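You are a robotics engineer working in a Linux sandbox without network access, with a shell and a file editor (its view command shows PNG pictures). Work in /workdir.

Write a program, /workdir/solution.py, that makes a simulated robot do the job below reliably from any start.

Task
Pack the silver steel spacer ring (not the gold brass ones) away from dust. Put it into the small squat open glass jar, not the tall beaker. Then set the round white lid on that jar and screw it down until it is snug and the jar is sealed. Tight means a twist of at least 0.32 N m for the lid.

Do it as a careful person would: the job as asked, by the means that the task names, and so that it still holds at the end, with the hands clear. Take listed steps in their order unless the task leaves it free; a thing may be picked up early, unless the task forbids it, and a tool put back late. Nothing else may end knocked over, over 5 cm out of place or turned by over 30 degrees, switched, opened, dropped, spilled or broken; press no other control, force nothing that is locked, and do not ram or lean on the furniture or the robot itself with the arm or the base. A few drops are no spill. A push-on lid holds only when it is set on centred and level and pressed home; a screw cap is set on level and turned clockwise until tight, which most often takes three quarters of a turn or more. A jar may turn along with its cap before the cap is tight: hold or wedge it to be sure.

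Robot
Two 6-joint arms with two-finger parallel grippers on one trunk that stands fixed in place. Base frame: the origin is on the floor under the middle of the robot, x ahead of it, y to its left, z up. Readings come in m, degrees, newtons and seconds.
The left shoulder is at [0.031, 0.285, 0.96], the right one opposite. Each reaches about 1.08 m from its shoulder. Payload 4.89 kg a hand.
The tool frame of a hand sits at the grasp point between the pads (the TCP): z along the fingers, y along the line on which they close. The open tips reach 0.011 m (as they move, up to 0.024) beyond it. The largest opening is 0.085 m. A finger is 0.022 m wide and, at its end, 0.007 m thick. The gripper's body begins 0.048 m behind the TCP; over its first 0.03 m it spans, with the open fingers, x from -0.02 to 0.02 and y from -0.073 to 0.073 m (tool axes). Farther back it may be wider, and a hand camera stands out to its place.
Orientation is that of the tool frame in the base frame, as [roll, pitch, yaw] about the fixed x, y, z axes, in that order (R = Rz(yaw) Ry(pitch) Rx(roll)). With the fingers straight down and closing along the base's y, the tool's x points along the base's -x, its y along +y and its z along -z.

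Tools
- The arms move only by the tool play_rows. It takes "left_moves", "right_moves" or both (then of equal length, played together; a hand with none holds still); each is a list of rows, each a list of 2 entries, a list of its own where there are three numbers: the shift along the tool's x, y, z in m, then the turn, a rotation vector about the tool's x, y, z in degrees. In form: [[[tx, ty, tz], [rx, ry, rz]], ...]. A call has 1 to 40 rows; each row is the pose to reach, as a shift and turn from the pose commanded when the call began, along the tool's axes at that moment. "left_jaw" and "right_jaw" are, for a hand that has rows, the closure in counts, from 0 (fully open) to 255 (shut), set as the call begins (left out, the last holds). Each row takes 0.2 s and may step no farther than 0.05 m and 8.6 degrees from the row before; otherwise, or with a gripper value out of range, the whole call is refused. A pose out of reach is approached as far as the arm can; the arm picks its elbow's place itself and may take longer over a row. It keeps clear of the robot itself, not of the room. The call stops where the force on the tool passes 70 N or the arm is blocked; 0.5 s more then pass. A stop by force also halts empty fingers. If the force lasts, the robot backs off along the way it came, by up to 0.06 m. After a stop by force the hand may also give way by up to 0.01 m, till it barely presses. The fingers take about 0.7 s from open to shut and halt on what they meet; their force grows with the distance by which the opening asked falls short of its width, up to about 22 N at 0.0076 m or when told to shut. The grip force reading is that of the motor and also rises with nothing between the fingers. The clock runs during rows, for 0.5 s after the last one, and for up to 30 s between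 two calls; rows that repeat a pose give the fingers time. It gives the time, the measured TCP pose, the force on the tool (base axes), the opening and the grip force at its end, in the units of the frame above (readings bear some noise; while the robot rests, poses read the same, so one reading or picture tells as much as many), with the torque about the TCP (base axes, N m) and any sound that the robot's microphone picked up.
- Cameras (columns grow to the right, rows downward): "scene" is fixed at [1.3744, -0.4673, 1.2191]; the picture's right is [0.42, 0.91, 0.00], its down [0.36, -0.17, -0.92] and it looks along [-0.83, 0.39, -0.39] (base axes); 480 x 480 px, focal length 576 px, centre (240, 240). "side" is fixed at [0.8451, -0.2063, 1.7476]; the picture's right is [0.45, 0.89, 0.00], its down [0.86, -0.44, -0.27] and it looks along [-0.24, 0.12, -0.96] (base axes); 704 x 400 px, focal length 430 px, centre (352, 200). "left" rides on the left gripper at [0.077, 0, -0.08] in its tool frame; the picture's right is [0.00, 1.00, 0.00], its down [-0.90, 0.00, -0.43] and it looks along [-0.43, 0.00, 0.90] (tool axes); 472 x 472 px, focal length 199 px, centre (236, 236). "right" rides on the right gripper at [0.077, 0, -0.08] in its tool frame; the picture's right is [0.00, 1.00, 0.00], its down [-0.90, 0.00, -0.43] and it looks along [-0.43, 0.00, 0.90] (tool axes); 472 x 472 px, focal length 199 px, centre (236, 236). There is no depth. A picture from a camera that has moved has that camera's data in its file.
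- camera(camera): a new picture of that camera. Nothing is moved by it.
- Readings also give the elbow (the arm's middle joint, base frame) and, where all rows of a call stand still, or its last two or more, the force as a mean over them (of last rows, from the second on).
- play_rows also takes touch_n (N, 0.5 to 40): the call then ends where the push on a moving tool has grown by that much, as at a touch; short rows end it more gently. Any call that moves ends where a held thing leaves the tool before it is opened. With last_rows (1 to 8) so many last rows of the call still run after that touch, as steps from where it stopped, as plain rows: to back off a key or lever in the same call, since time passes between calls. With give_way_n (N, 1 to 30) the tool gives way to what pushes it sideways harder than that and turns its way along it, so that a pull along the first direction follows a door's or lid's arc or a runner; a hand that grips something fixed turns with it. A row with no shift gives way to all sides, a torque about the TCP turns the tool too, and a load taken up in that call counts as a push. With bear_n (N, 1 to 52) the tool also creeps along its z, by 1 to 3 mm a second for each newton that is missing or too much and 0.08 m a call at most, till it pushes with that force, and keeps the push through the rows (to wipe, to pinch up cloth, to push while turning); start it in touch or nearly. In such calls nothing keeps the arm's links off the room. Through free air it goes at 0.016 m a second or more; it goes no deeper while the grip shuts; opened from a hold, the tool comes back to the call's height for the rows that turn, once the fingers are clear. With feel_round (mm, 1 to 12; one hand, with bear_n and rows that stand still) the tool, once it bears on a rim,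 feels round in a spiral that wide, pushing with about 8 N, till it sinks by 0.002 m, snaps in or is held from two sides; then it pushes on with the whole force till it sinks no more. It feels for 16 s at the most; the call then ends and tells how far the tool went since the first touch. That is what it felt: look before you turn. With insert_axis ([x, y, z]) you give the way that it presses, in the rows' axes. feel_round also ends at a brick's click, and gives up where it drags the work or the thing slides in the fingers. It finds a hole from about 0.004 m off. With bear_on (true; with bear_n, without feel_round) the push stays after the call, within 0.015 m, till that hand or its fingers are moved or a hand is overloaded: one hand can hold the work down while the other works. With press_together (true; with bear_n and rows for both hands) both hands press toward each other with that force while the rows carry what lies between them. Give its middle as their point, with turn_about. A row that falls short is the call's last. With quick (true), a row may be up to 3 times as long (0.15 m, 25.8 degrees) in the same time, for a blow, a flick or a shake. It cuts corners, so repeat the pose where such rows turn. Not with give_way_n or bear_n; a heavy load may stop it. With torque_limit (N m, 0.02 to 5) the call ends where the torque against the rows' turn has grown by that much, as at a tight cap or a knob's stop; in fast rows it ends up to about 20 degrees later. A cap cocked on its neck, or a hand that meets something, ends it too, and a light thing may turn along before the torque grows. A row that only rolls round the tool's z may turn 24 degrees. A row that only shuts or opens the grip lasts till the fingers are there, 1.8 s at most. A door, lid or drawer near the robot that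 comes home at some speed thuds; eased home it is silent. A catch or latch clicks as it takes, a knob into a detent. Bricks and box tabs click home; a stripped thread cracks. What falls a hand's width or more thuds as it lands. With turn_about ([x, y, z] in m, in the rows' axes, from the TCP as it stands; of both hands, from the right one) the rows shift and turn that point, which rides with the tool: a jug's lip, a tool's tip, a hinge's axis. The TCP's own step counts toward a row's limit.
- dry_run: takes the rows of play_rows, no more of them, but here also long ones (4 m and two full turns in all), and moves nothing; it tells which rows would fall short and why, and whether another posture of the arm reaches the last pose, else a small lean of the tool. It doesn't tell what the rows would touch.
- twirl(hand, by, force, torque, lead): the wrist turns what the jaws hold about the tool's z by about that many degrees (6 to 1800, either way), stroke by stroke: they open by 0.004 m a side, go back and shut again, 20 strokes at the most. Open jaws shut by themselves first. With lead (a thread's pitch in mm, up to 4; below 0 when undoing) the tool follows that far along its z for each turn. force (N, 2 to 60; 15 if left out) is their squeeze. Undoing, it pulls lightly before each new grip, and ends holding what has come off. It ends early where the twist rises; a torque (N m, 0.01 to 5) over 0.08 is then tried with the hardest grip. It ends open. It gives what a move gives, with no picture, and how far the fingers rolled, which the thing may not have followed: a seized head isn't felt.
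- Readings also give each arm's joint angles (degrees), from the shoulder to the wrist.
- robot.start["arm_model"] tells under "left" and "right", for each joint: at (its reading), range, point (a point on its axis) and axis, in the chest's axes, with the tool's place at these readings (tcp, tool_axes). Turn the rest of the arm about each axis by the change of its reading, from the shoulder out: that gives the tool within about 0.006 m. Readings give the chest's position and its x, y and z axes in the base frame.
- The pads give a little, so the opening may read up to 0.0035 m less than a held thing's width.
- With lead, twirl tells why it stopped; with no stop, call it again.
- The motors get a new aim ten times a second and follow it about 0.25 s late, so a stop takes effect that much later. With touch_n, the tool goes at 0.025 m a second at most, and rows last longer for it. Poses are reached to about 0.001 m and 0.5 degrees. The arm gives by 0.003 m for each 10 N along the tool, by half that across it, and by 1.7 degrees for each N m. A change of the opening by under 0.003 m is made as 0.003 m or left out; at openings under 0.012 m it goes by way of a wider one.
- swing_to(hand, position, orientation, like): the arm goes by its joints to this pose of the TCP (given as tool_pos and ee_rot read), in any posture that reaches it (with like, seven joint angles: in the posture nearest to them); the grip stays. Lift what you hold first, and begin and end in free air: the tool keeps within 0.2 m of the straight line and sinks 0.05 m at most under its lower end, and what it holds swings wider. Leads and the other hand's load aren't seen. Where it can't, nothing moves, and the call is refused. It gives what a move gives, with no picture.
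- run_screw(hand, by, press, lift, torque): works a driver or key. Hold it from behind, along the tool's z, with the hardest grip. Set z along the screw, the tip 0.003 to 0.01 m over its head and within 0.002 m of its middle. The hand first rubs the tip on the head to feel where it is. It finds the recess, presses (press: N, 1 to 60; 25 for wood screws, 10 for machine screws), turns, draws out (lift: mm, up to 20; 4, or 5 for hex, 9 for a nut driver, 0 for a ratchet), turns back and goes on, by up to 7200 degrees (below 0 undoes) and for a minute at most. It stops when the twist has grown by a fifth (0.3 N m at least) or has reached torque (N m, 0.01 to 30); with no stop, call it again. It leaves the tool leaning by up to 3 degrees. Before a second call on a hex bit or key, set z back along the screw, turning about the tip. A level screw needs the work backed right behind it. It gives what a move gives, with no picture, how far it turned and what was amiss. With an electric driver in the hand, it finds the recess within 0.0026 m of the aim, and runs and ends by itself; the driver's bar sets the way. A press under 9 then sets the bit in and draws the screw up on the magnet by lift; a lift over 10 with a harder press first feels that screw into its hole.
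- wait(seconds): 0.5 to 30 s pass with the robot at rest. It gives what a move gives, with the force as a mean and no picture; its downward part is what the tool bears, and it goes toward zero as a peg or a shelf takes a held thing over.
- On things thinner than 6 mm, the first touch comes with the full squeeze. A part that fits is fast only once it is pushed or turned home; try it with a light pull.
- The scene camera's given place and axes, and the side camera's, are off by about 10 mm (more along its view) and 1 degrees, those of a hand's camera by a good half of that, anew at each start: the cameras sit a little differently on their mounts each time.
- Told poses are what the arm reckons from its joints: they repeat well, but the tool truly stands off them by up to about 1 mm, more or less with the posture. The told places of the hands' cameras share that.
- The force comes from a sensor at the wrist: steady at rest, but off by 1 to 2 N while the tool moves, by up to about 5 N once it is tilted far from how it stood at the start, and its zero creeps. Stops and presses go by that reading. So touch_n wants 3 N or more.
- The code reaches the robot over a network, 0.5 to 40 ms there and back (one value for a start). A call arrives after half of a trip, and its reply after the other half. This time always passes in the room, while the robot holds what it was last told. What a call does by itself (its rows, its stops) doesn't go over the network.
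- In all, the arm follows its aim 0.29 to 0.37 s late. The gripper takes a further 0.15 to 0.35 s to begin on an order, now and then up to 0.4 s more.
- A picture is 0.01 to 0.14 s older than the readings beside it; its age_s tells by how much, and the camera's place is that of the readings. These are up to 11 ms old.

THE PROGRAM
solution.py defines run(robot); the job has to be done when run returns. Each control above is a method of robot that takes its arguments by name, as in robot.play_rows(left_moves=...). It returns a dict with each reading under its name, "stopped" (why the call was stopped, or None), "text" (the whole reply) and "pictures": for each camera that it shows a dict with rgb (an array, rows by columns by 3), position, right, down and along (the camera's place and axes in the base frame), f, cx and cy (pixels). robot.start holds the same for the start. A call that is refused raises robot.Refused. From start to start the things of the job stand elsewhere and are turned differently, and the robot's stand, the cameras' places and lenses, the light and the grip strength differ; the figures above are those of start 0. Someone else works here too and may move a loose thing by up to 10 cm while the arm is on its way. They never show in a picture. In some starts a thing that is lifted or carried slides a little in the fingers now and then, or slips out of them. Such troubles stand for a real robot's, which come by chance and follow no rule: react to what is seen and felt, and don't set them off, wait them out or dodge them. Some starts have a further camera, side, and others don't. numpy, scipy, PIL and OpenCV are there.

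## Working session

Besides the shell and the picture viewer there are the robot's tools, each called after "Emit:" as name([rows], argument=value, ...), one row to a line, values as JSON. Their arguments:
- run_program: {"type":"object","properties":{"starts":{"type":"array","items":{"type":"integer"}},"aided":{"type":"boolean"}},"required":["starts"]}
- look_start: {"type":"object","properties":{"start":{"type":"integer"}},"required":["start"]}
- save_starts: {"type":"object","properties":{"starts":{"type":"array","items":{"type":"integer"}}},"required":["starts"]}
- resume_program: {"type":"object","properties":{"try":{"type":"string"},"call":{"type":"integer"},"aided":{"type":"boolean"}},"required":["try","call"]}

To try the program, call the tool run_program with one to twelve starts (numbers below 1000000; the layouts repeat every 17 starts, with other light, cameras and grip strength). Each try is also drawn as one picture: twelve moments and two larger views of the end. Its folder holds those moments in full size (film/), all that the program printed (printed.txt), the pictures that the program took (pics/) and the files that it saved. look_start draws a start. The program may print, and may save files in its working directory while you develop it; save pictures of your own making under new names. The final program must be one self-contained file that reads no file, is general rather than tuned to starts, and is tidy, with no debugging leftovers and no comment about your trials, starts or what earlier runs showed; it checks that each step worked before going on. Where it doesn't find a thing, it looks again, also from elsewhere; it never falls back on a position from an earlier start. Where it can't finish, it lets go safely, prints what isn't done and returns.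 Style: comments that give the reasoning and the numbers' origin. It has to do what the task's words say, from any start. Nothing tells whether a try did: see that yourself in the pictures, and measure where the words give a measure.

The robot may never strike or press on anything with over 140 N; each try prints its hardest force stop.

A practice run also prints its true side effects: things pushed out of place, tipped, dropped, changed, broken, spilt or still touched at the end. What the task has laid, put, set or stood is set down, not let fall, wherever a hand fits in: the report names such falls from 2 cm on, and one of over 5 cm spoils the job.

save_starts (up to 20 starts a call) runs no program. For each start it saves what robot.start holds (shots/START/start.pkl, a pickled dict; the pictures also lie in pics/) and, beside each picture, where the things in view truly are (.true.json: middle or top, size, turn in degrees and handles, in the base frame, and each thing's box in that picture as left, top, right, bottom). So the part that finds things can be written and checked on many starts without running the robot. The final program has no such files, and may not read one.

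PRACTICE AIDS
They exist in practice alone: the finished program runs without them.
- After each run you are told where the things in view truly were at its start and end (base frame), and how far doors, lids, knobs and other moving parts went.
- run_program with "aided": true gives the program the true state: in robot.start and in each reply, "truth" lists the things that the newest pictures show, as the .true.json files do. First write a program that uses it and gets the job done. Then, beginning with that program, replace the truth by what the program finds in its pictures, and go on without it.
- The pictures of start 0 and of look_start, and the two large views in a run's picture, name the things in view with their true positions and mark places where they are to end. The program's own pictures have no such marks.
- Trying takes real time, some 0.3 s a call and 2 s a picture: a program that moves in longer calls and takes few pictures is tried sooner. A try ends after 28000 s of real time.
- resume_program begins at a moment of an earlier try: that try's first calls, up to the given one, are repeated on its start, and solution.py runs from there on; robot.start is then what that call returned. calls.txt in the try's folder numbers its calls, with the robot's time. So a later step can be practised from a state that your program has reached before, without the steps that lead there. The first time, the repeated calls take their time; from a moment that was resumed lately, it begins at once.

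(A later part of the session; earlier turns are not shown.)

View /workdir/v/scene0.png

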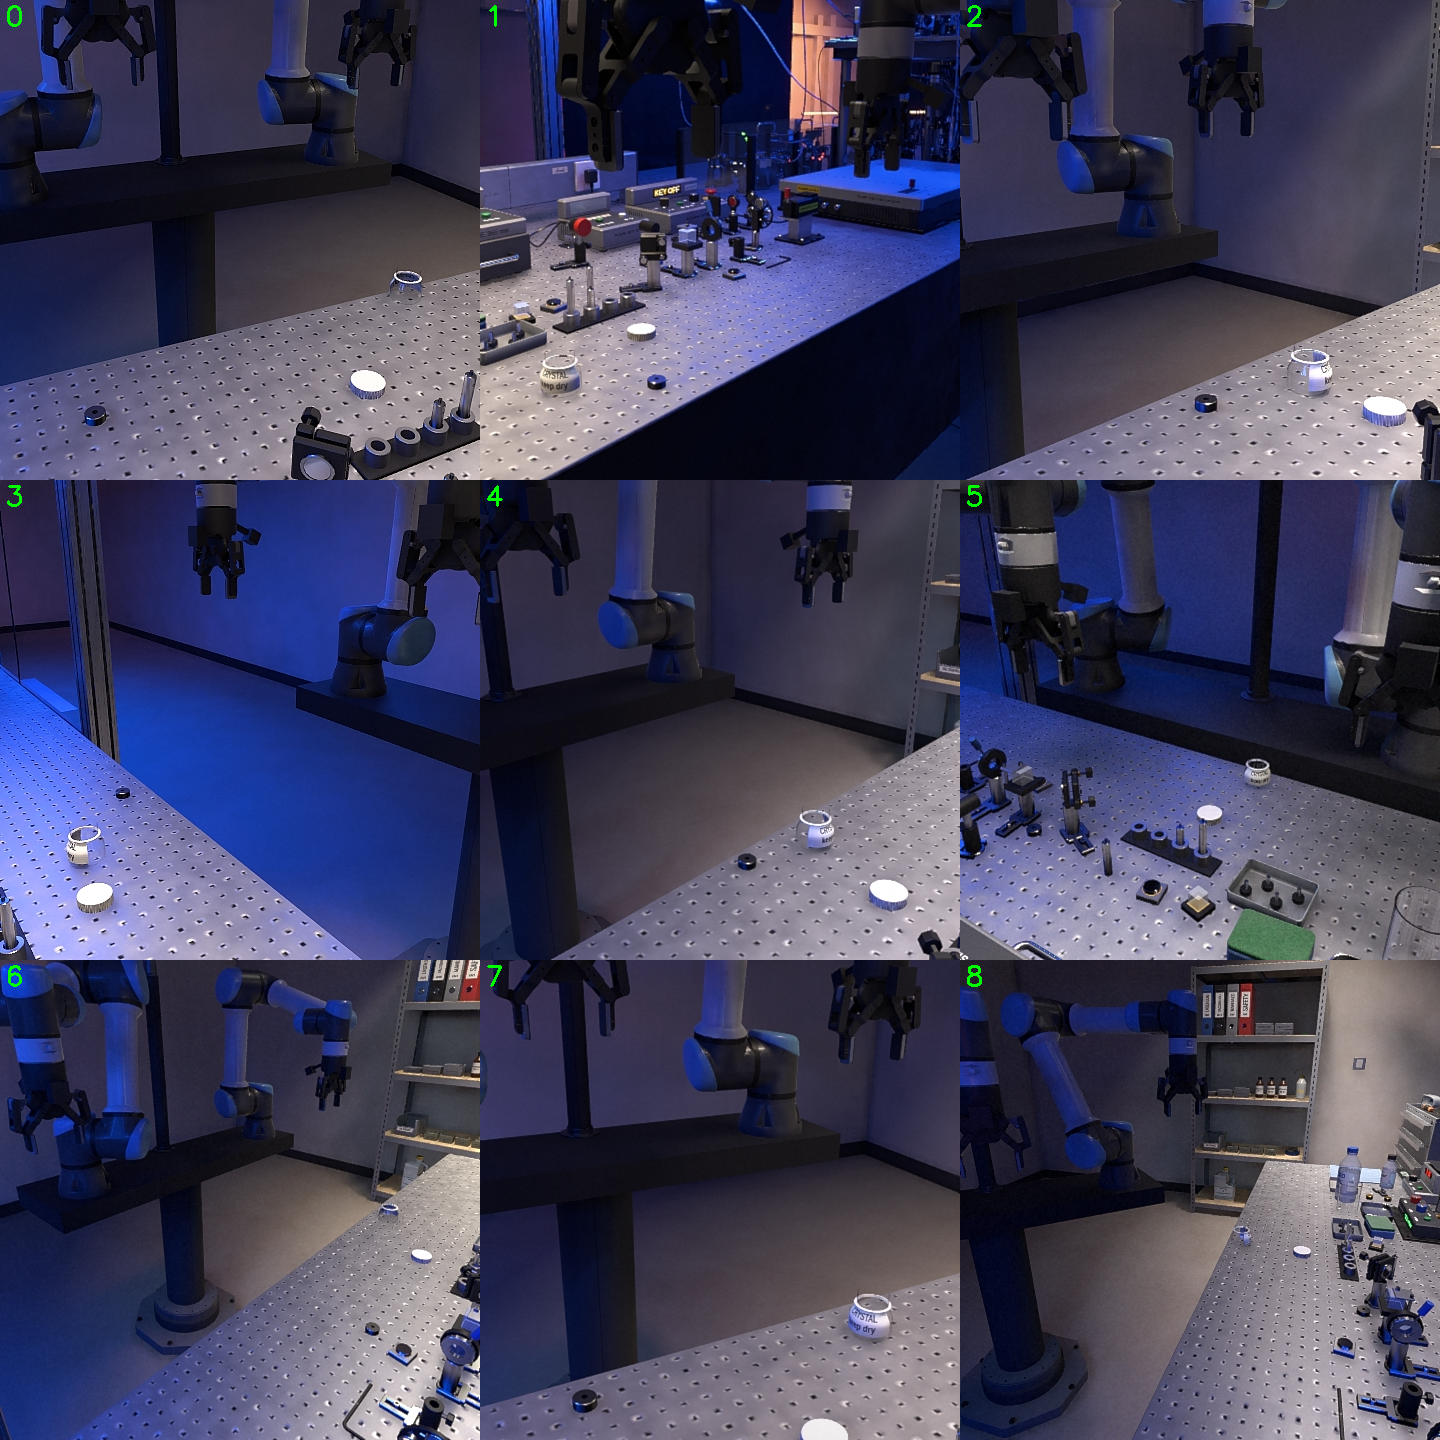

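View /workdir/v/side0.png

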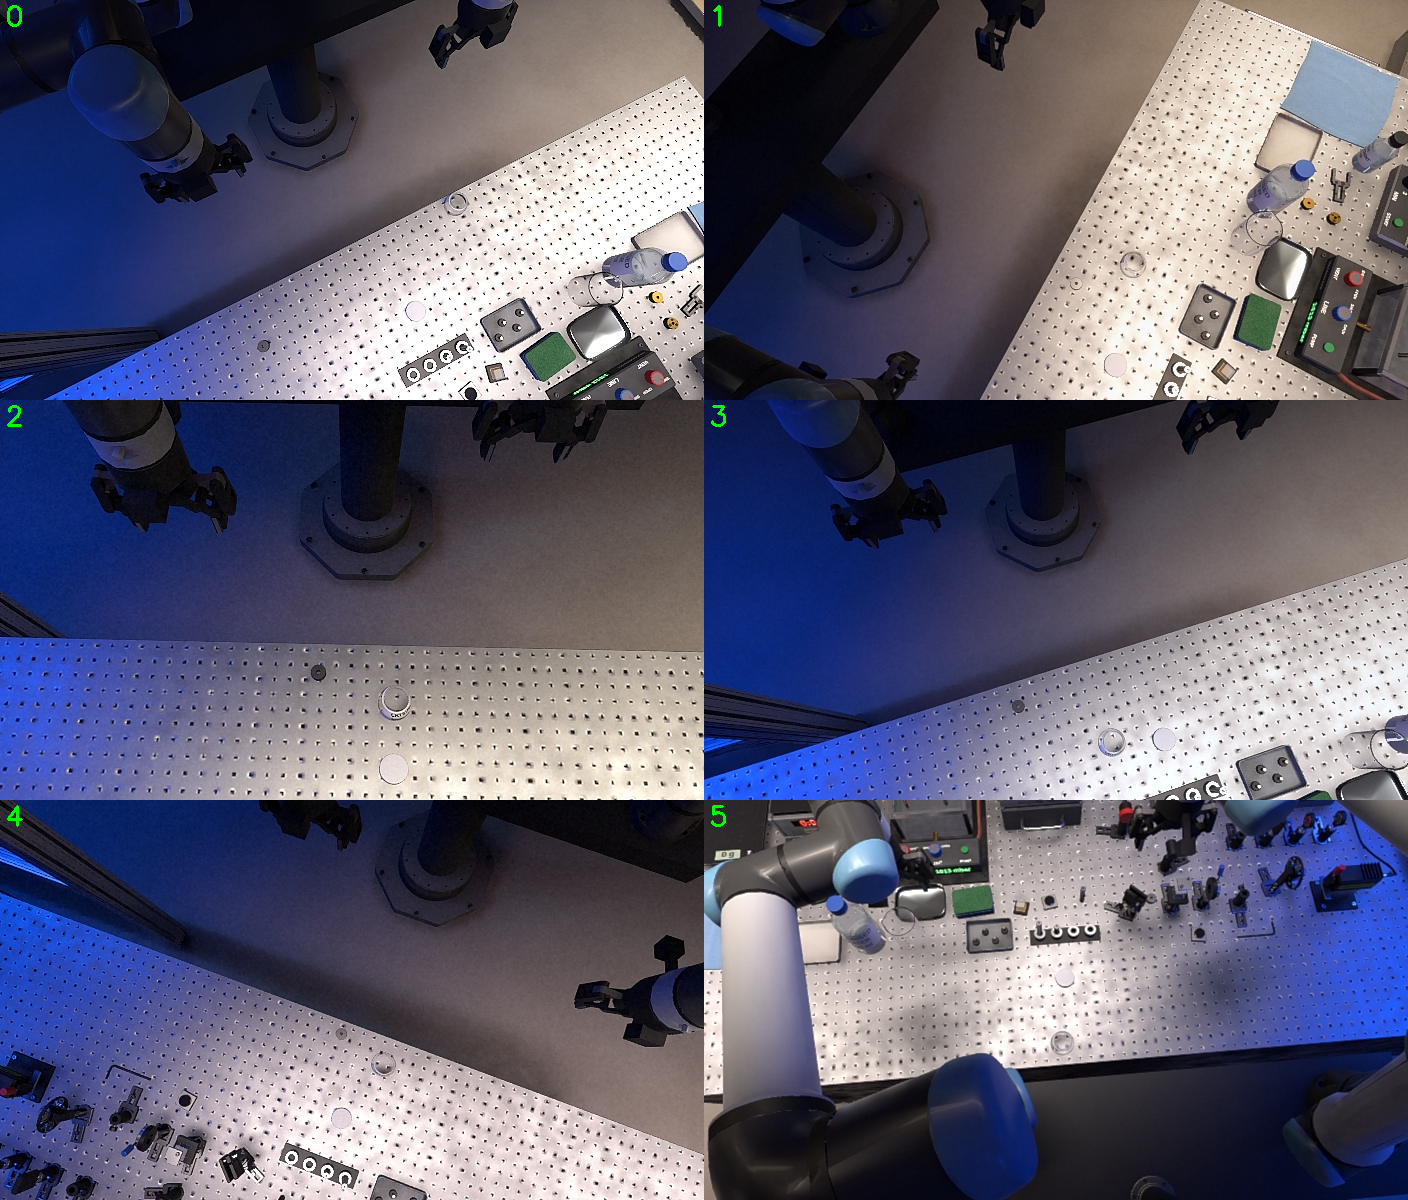

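View /workdir/v/scene1.png

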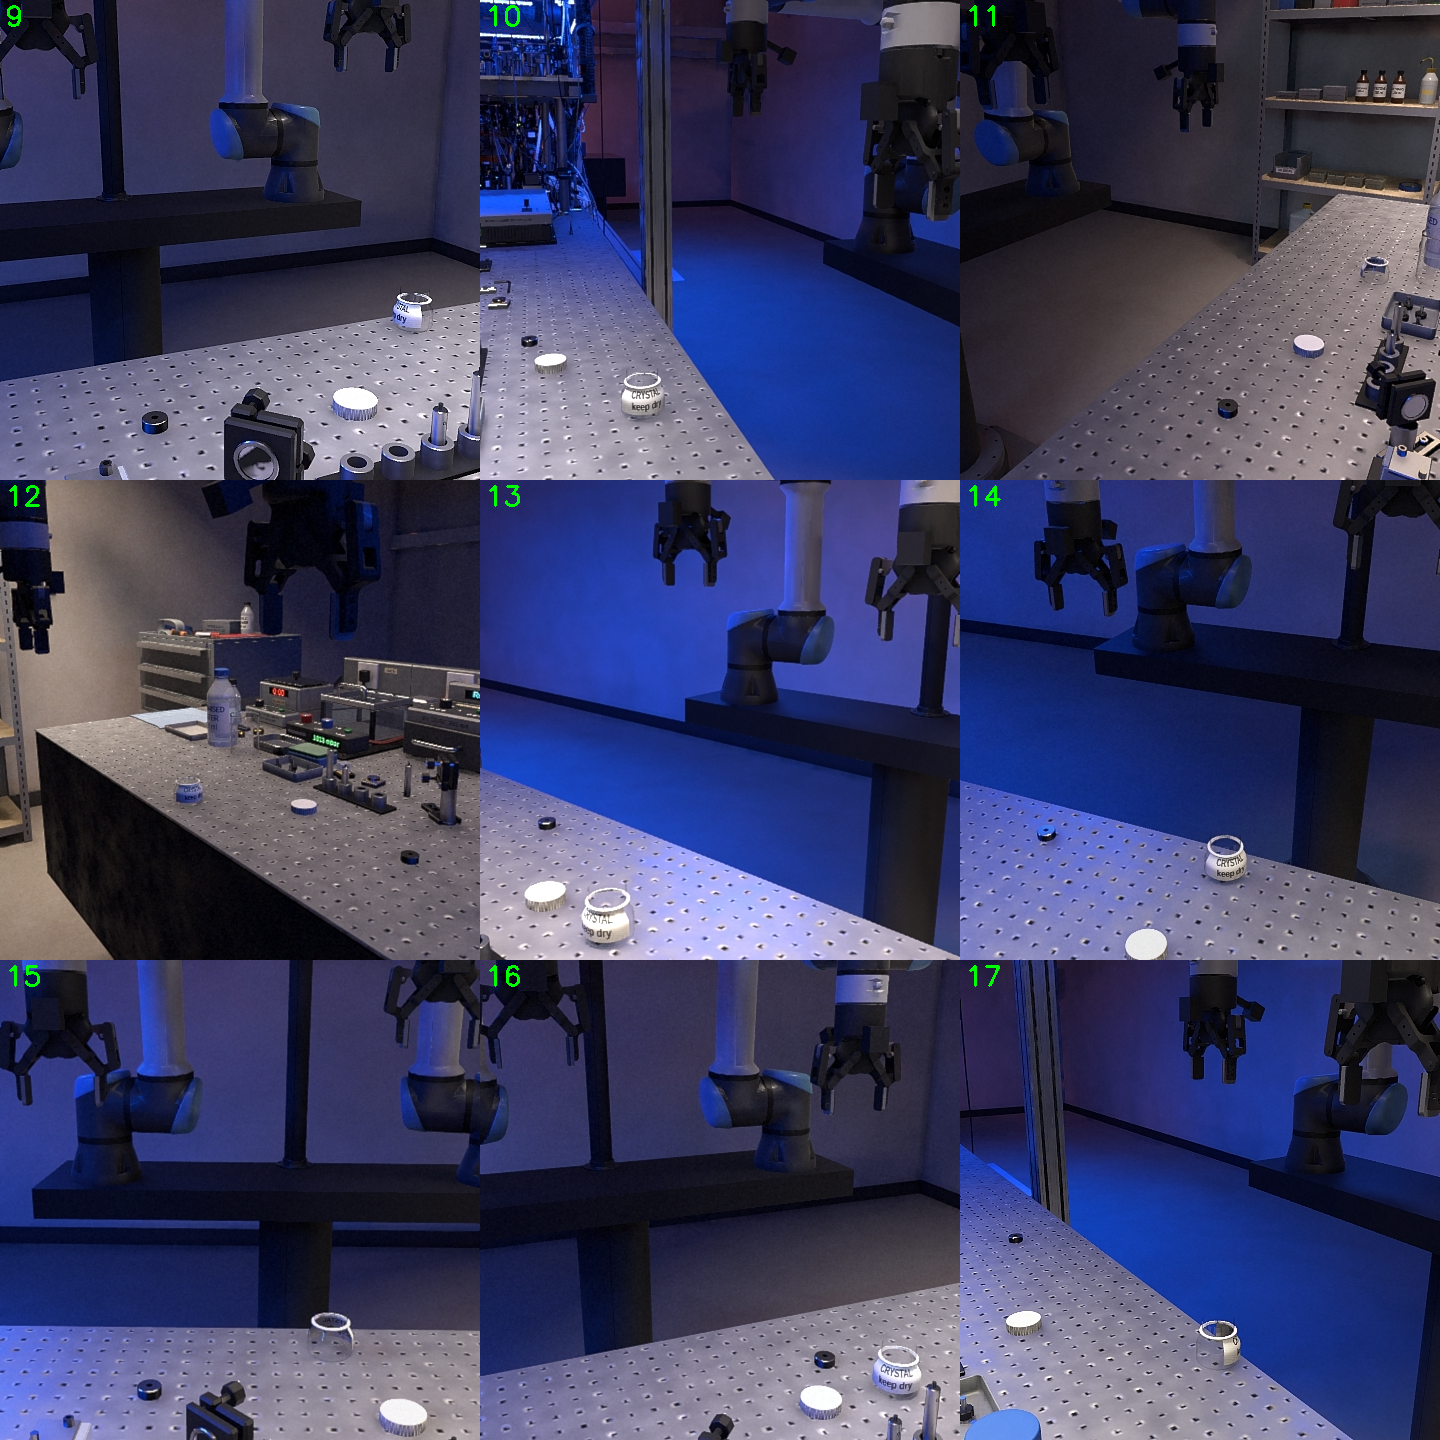

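View /workdir/v/side1.png

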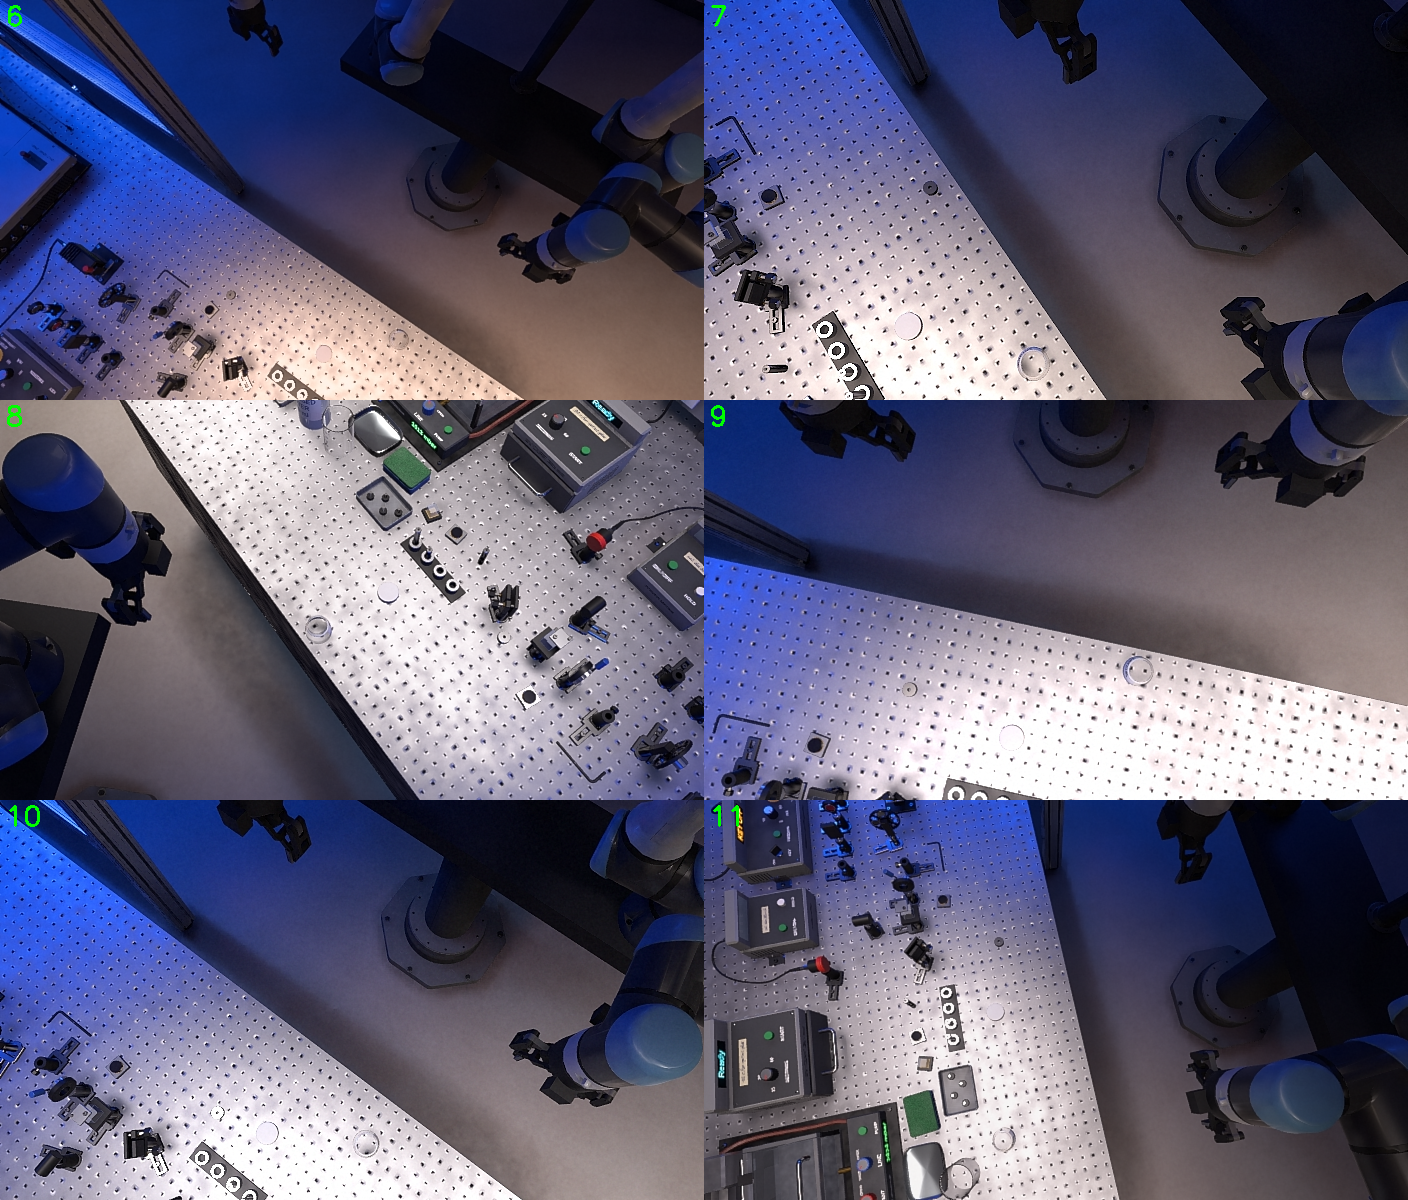

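View /workdir/v/side2.png

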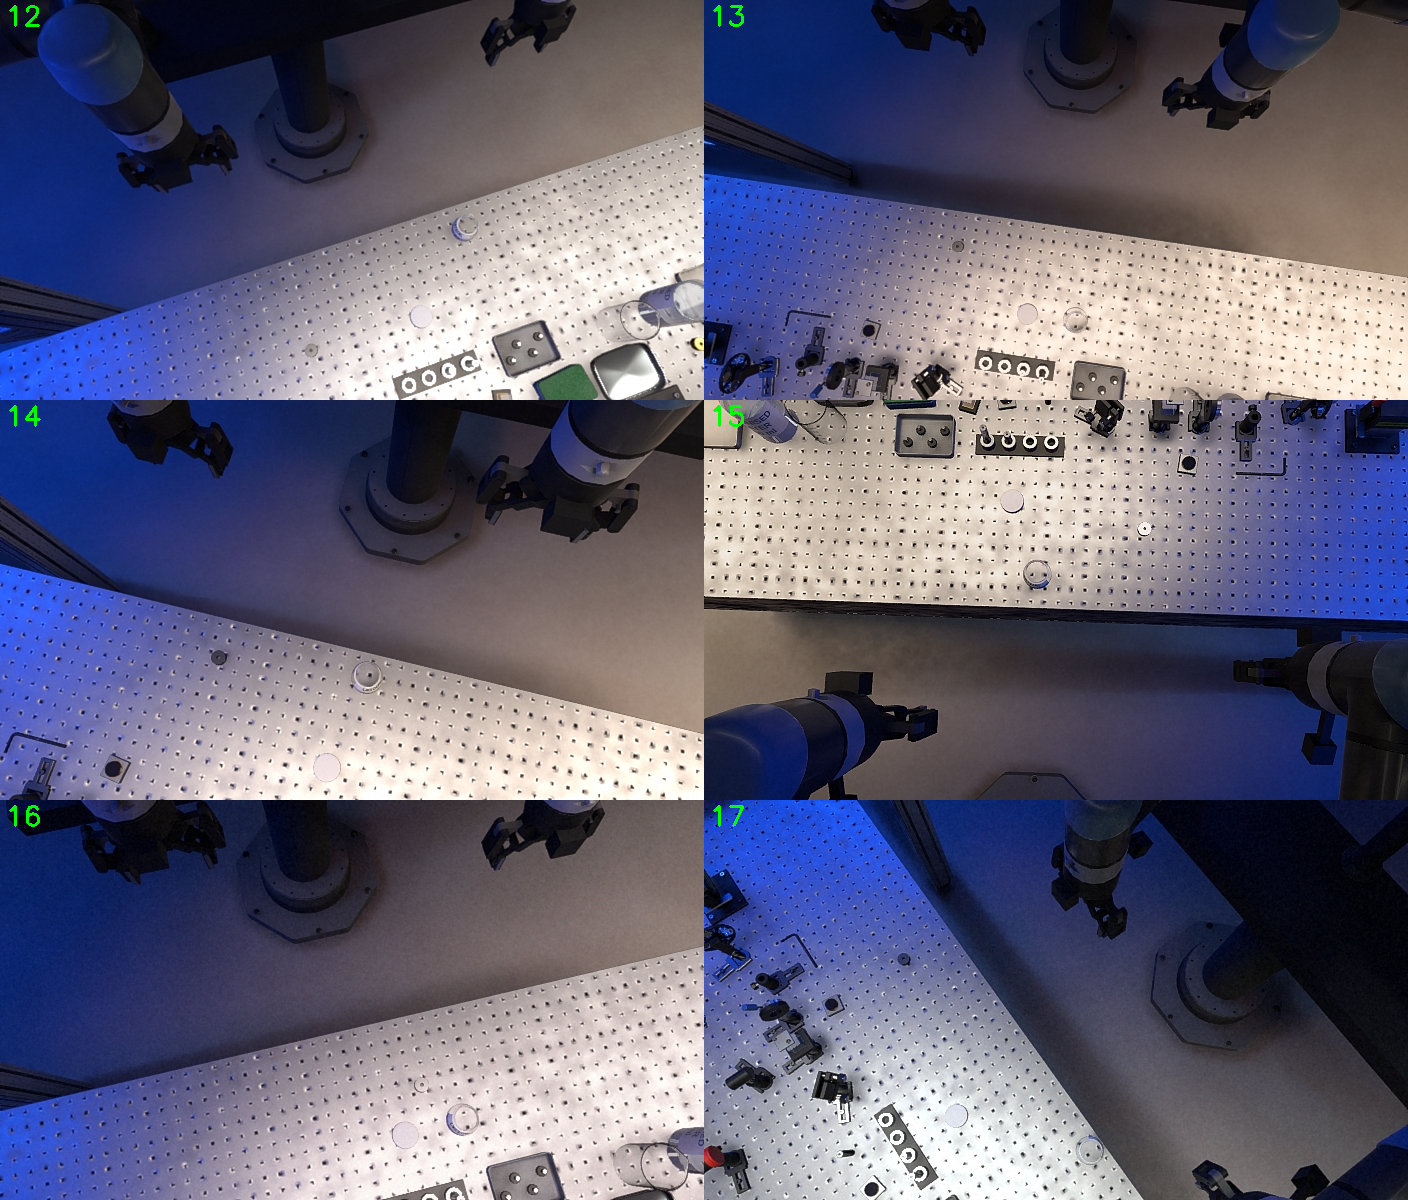

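```bash
cd /workdir; cat > solution.py <<'EOF'
import numpy as np, pickle, time
from scipy.spatial.transform import Rotation as Rot

def pose(r,h):
    return np.array(r[h+'_tool_pos']), Rot.from_euler('xyz',r[h+'_ee_rot'],degrees=True).as_matrix()
def down(yaw,tilt=0):
    return Rot.from_euler('z',yaw,degrees=True).as_matrix()@Rot.from_euler('y',-tilt,degrees=True).as_matrix()@np.diag([-1.,1,-1])
class B:
    def __init__(s,robot): s.r=robot; s.last=robot.start; s.log=[]
    def move(s,h,p,R,step=0.04,**kw):
        p0,R0=pose(s.last,h)
        d=R0.T@(np.array(p)-p0); w=Rot.from_matrix(R0.T@R).as_rotvec(degrees=True)
        n=int(max(1,np.ceil(np.linalg.norm(d)/step),np.ceil(np.linalg.norm(w)/8)))
        rows=[[list(d*k/n),list(w*k/n)] for k in range(1,n+1)]
        t=time.time()
        s.last=s.r.play_rows(**{h+'_moves':rows},**kw)
        print('move',h,np.round(p,3),'->',s.last[h+'_tool_pos'],s.last[h+'_ee_rot'],s.last['stopped'],list(s.last['pictures']),round(time.time()-t,2))
        return s.last
    def shot(s,c):
        t=time.time()
        r=s.r.camera(camera=c); 
        print('shot',list(r.keys()),round(time.time()-t,2))
        s.log.append((c,dict(r['pictures'][c]),pose(s.last,c) if c in('left','right') else None,r.get('truth')))
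        return r
def run(robot):
    b=B(robot)
    T={t['name']:t for t in robot.start['truth']} if isinstance(robot.start['truth'],list) else robot.start['truth']
    print(T)
    j=np.array(T['crystal jar']['centre']); sp=np.array(T['steel spacer']['centre'])
    r=b.move('left',[j[0],j[1],1.0],down(0)); print(r['text']); r=b.shot('left'); print(r['text'])
    b.move('left',[j[0],j[1],0.9],down(0)); b.shot('left')
    b.move('left',[j[0],j[1],0.85],down(0)); b.shot('left')
    b.move('left',[j[0]+0.05,j[1],0.85],down(0,-20)); b.shot('left')
    b.move('left',[j[0]+0.05,j[1],1.0],down(0)); b.shot('left')
    b.move('left',[0.85,0.05,0.9],down(0,20)); b.shot('left')
    b.move('left',[0.9,0.02,0.83],down(0,20)); b.shot('left')
    b.move('left',[0.7,0.2,1.0],down(0,20)); b.shot('left')
    b.move('right',[sp[0],sp[1],1.0],down(0)); b.shot('right')
    b.move('right',[sp[0],sp[1],0.9],down(0)); b.shot('right')
    b.move('right',[sp[0],sp[1],0.82],down(0)); b.shot('right')
    b.move('right',[sp[0],sp[1],0.79],down(0)); b.shot('right')
    pickle.dump(b.log,open('log.pkl','wb'))
EOF
```

```text
(no output)
```

Emit:
run_program(starts=[0], aided=true)

```text
start 0: the program ran to its end; ended at 18 s after 24 calls; force stops 0; side effects: none; picture: runs/002_start0/film.png
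truly, at the start (base frame, m): steel spacer middle [0.814, -0.4, 0.765], turned 159.0 degrees; crystal jar middle [0.73, 0.132, 0.786], turned -114.0 degrees
truly, at the end (base frame, m): steel spacer middle [0.814, -0.4, 0.765], turned 159.0 degrees; crystal jar middle [0.73, 0.132, 0.786], turned -114.0 degrees; hex key middle [0.985, -0.54, 0.762], turned -90.0 degrees; upper mirror knob middle [1.017, -0.232, 0.862], turned to 0.0 degrees (shut 0.0, open 120.0); lower mirror knob middle [1.041, -0.208, 0.828], turned to 0.0 degrees (shut 0.0, open 120.0); lid middle [0.9, -0.07, 0.766], turned -90.0 degrees; post rack middle [1.01, -0.08, 0.773], turned -90.0 degrees; lid middle [1.035, 0.385, 0.943], turned -90.0 degrees; thumbscrew middle [1.008, 0.133, 0.775], turned -90.0 degrees; short optical post middle [1.01, -0.06, 0.791], turned -90.0 degrees; medium optical post middle [1.1, -0.13, 0.79], turned -90.0 degrees; lab beaker middle [1.035, 0.29, 0.807], turned -90.0 degrees; thumbscrew middle [1.008, 0.087, 0.775], turned -90.0 degrees; screw tray middle [1.02, 0.1, 0.771], turned -90.0 degrees; thumbscrew middle [1.032, 0.11, 0.775], turned -90.0 degrees; deionised water bottle middle [1.035, 0.385, 0.854], turned -90.0 degrees
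truly, parts that move: lower mirror knob turns from 0 (shut) to 120 (open) degrees: 0 at the start, 0 to 0 on the way, 0 at the end; waveplate lever turns from 0 (shut) to 46 (open) degrees: -0 at the start, -0 to -0 on the way, -0 at the end; upper mirror knob turns from 0 (shut) to 120 (open) degrees: 0 at the start, 0 to 0 on the way, 0 at the end; filter wheel turns from 0 (shut) to 270 (open) degrees: 0 at the start, 0 to 0 on the way, 0 at the end; beam shutter slides from 0 (shut) to 25 (open) mm: 0 at the start, 0 to 0 on the way, 0 at the end
 1.9
left_tool_pos: [0.7301, 0.1314, 0.9999]
left_ee_rot: [180.0, -0.1, 180.0]
left_ft_force: [-0.1, 0.2, 0.0]
left_ft_torque: [-0.03, 0.0, -0.01]
left_width: 0.0852
left_grip_force: 0.0
left_joint angles: [12.7, 33.2, 0.0, 67.6, 100.6, 90.0, 12.7]
left_elbow: [0.286, 0.3619, 1.315]
right_tool_pos: [0.5689, -0.3059, 1.1177]
right_ee_rot: [-180.0, 0.0, -180.0]
right_ft_force: [-0.3, -0.1, 0.2]
right_ft_torque: [0.01, -0.05, 0.0]
right_width: 0.0852
right_grip_force: 0.0
right_joint angles: [-2.2, 1.8, 0.0, 91.9, 93.7, 90.0, -2.2]
right_elbow: [0.073, -0.4139, 1.3849]
left joints allow a turn about the tool's z of: [180.0, -160.0]
chest position: [-0.0001, -0.0001, 0.9599]
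chest axes: [[1.0, -0.0001, 0.0001], [0.0001, 1.0, 0.0], [-0.0001, 0.0, 1.0]]
shot ['stopped', 'text', 'taken', 'truth', 'pictures'] 0.99
taken
move left [0.73  0.132 0.9  ] -> [0.7301, 0.133, 0.9] [180.0, 0.0, 180.0] None [] 1.26
shot ['stopped', 'text', 'taken', 'truth', 'pictures'] 0.86
move left [0.73  0.132 0.85 ] -> [0.7301, 0.1319, 0.8508] [180.0, 0.0, 180.0] None [] 1.09
shot ['stopped', 'text', 'taken', 'truth', 'pictures'] 0.81
move left [0.78  0.132 0.85 ] -> [0.7794, 0.132, 0.8498] [-179.9, -19.7, 179.9] None [] 1.29
shot ['stopped', 'text', 'taken', 'truth', 'pictures'] 1.21
move left [0.78  0.132 1.   ] -> [0.7812, 0.1317, 0.9994] [180.0, -0.5, 180.0] None [] 2.09
shot ['stopped', 'text', 'taken', 'truth', 'pictures'] 0.92
move left [0.85 0.05 0.9 ] -> [0.8499, 0.0503, 0.9014] [179.8, 20.0, 180.0] None [] 2.18
shot ['stopped', 'text', 'taken', 'truth', 'pictures'] 0.95
move left [0.9  0.02 0.83] -> [0.9004, 0.0196, 0.8298] [180.0, 20.2, -180.0] None [] 1.71
shot ['stopped', 'text', 'taken', 'truth', 'pictures'] 0.81
move left [0.7 0.2 1. ] -> [0.7006, 0.201, 0.9985] [-179.8, 20.5, -179.9] None [] 3.67
shot ['stopped', 'text', 'taken', 'truth', 'pictures'] 1.3
move right [ 0.814 -0.4    1.   ] -> [0.814, -0.4002, 1.0006] [179.9, -0.1, -180.0] None [] 3.49
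shot ['stopped', 'text', 'taken', 'truth', 'pictures'] 1.04
move right [ 0.814 -0.4    0.9  ] -> [0.8144, -0.3997, 0.9] [-180.0, 0.0, -180.0] None [] 2.18
shot ['stopped', 'text', 'taken', 'truth', 'pictures'] 0.96
move right [ 0.814 -0.4    0.82 ] -> [0.8138, -0.4005, 0.8197] [-180.0, 0.0, -180.0] None [] 2.14
shot ['stopped', 'text', 'taken', 'truth', 'pictures'] 0.84
move right [ 0.814 -0.4    0.79 ] -> [0.8148, -0.3997, 0.7905] [-180.0, 0.0, -180.0] None [] 1.56
shot ['stopped', 'text', 'taken', 'truth', 'pictures'] 1.28
```

```bash
cd /workdir; ls runs/002_start0 runs/002_start0/pics runs/002_start0/film; cat > mont.py <<'EOF'
import cv2,sys,numpy as np
def mont(ims,cols,out,scale=1):
    h=max(i.shape[0] for i in ims);w=max(i.shape[1] for i in ims)
    rows=-(-len(ims)//cols)
    M=np.zeros((rows*h,cols*w,3),np.uint8)
    for k,i in enumerate(ims):
        if i.ndim==2: i=np.dstack([i]*3)
        M[k//cols*h:k//cols*h+i.shape[0],k%cols*w:k%cols*w+i.shape[1]]=i
    if scale!=1: M=cv2.resize(M,None,fx=scale,fy=scale,interpolation=cv2.INTER_AREA if scale<1 else cv2.INTER_CUBIC)
    cv2.imwrite(out,M)
if __name__=='__main__':
    mont([cv2.imread(f) for f in sys.argv[3:]],int(sys.argv[1]),sys.argv[2])
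EOF
python3 mont.py 4 v/m.png $(ls runs/002_start0/pics/*.png | grep -v 000_)
```

```text
runs/002_start0:
calls.txt
film
film.png
log.pkl
pics
printed.txt
solution.py

runs/002_start0/film:
00_0s.png
01_0s.png
02_5s.png
03_5s.png
04_5s.png
05_12s.png
06_12s.png
07_18s.png
08_18s.png
09_18s.png
10_18s.png
11_18s.png

runs/002_start0/pics:
000_left.json
000_left.png
000_right.json
000_right.png
000_scene.json
000_scene.png
000_side.json
000_side.png
002_left.json
002_left.png
004_left.json
004_left.png
006_left.json
006_left.png
009_left.json
009_left.png
011_left.json
011_left.png
013_left.json
013_left.png
015_left.json
015_left.png
018_left.json
018_left.png
020_right.json
020_right.png
022_right.json
022_right.png
024_right.json
024_right.png
027_right.json
027_right.png
```

View /workdir/v/m.png

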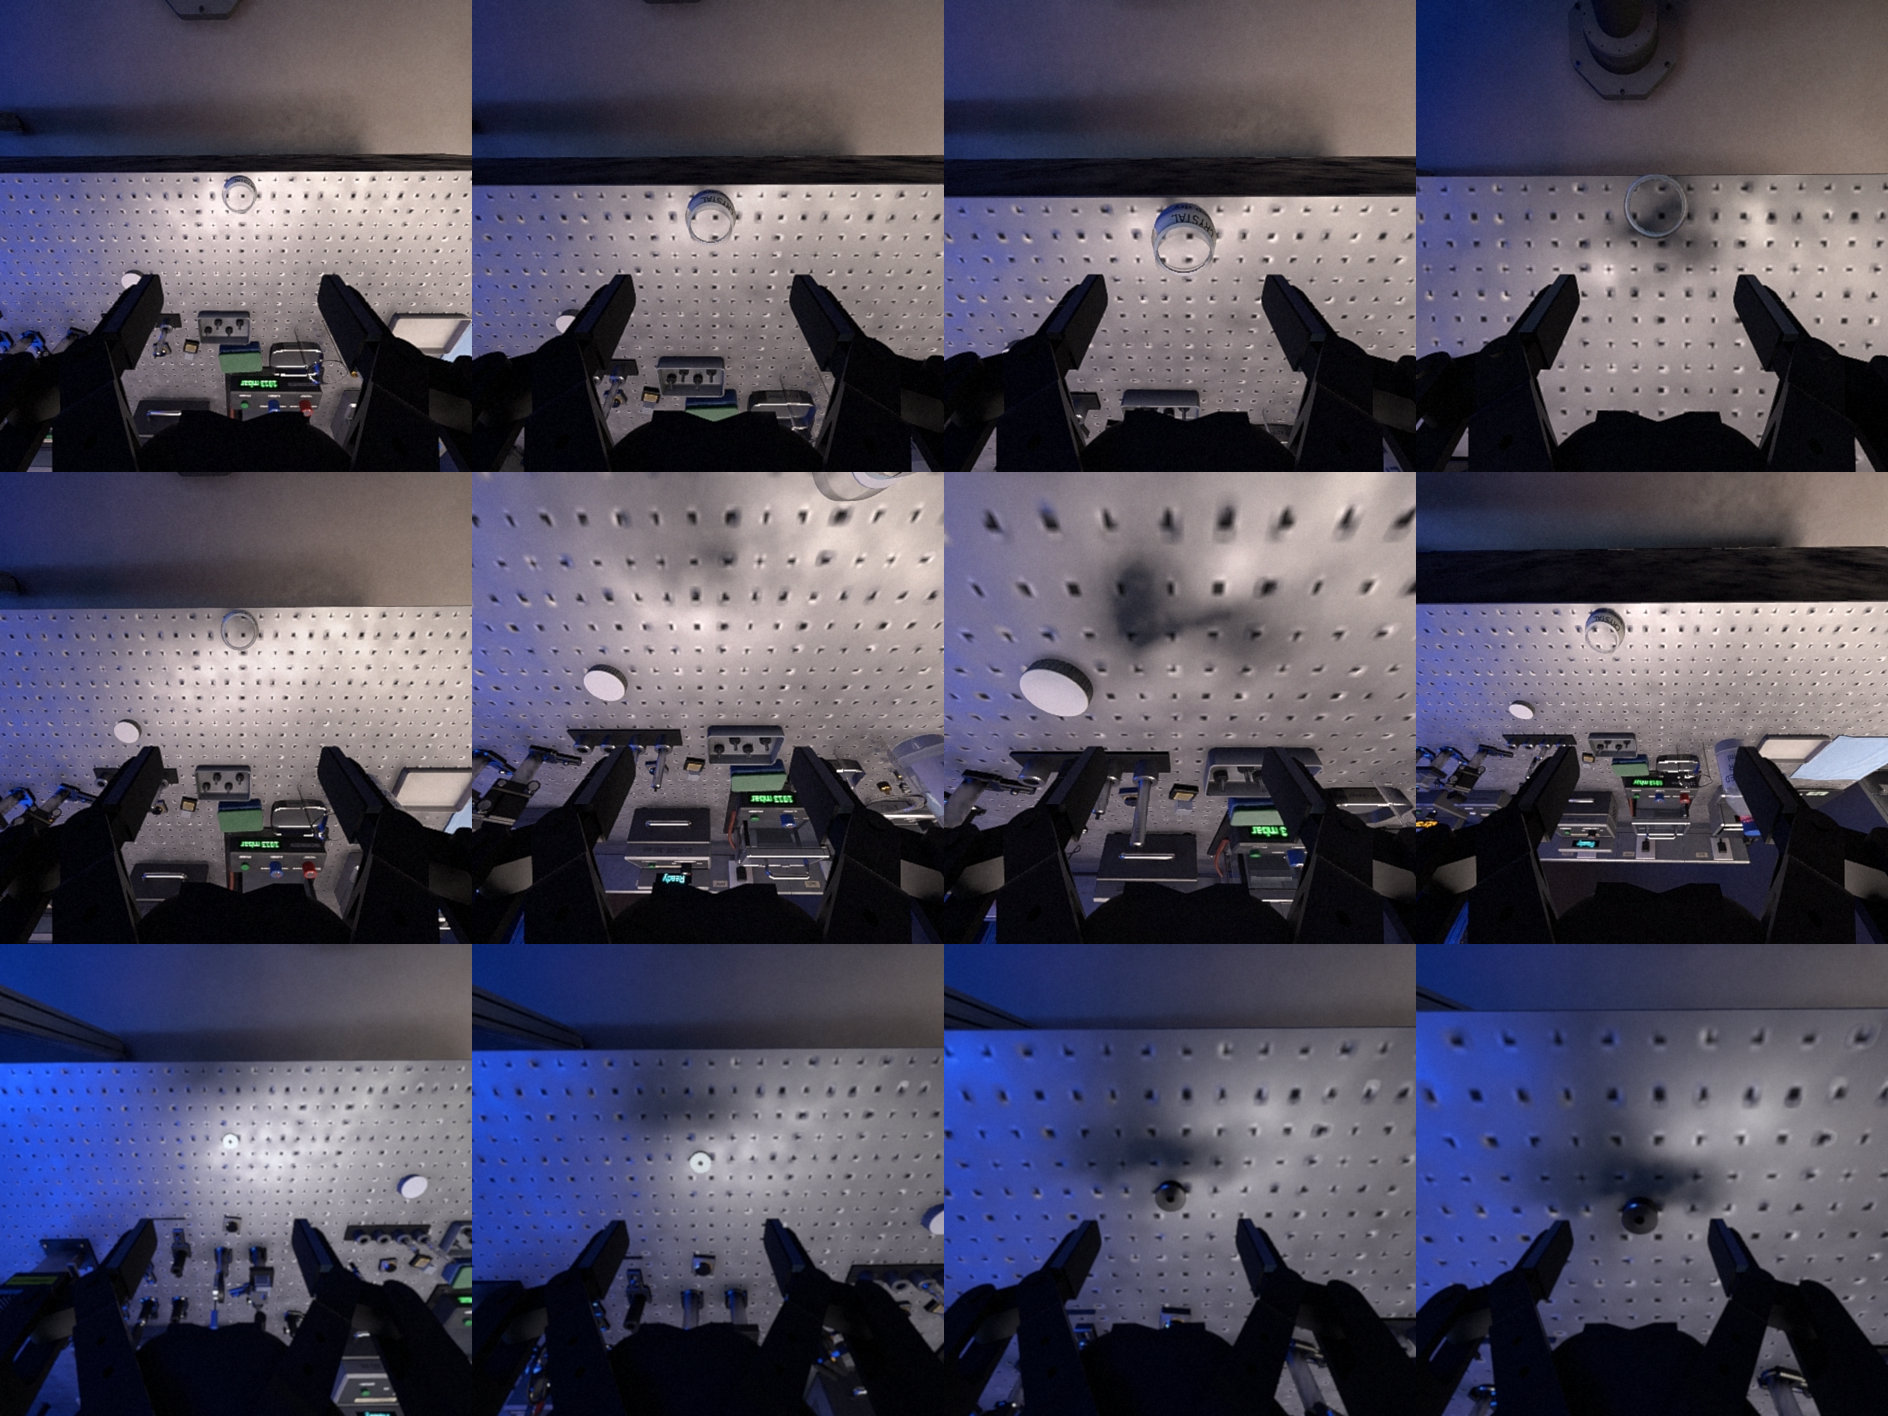

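```bash
cd /workdir; python3 -c "
import cv2,numpy as np
from mont import mont
def c(f,x,y,r):
    i=cv2.imread(f); i=cv2.copyMakeBorder(i,50,50,50,50,cv2.BORDER_CONSTANT); return cv2.resize(i[y+50-r:y+50+r,x+50-r:x+50+r],(450,450),interpolation=cv2.INTER_CUBIC)
p='runs/002_start0/pics/'
mont([c(p+'006_left.png',240,238,45),c(p+'009_left.png',240,205,45),c(p+'015_left.png',112,215,45),c(p+'027_right.png',224,270,30),
c('shots/14/pics/000_scene.png',266,380,35),c('shots/13/pics/000_scene.png',128,436,35),c('shots/15/pics/000_scene.png',331,377,35),c('shots/9/pics/000_scene.png',355,405,35)],4,'v/m.png')
"
```

```text
(no output)
```

View /workdir/v/m.png

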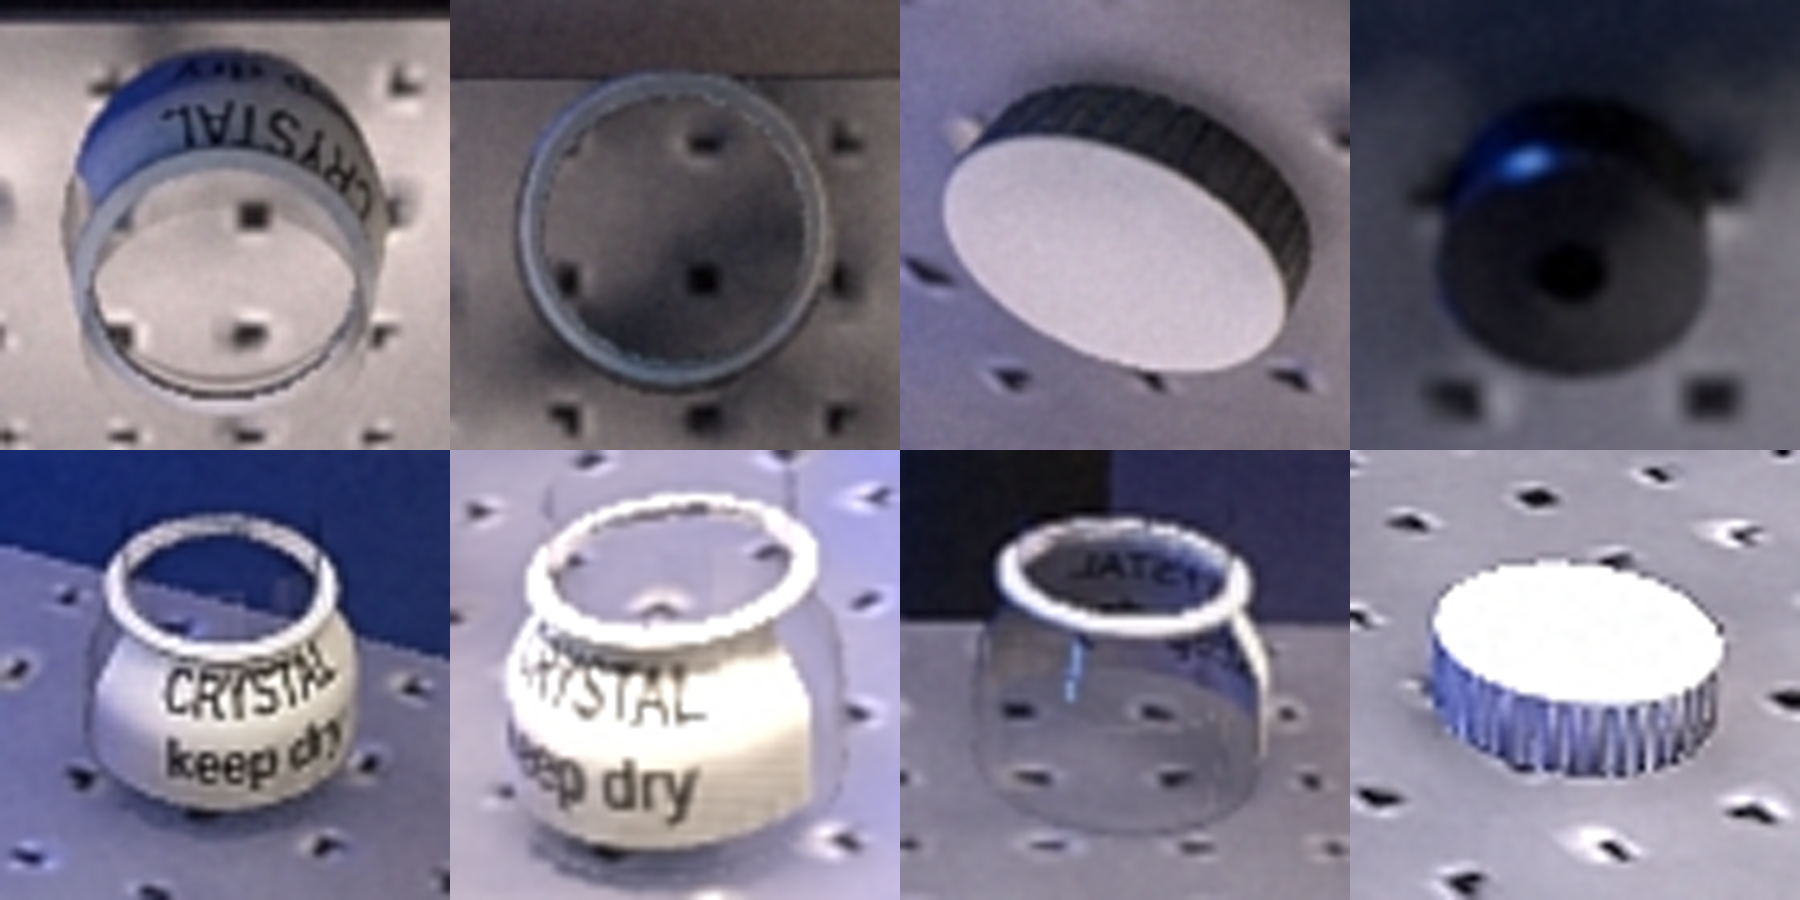

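```bash
cd /workdir; python3 -c "
import cv2,numpy as np
from mont import mont
def c(f,x,y,r):
    i=cv2.imread(f); i=cv2.copyMakeBorder(i,150,150,150,150,cv2.BORDER_CONSTANT); i=cv2.resize(i[y+150-r:y+150+r,x+150-r:x+150+r],(500,500),interpolation=cv2.INTER_CUBIC); return (255*(i/255.)**0.45).astype(np.uint8)
mont([c('shots/10/pics/000_scene.png',275,60,70),c('shots/10/pics/000_scene.png',420,120,120),c('shots/17/pics/000_scene.png',255,60,70),c('shots/5/pics/000_scene.png',70,110,110),
c('shots/15/pics/000_side.png',610,280,100),c('shots/4/pics/000_side.png',640,190,80)],3,'v/m.png')
"
```

```text
(no output)
```

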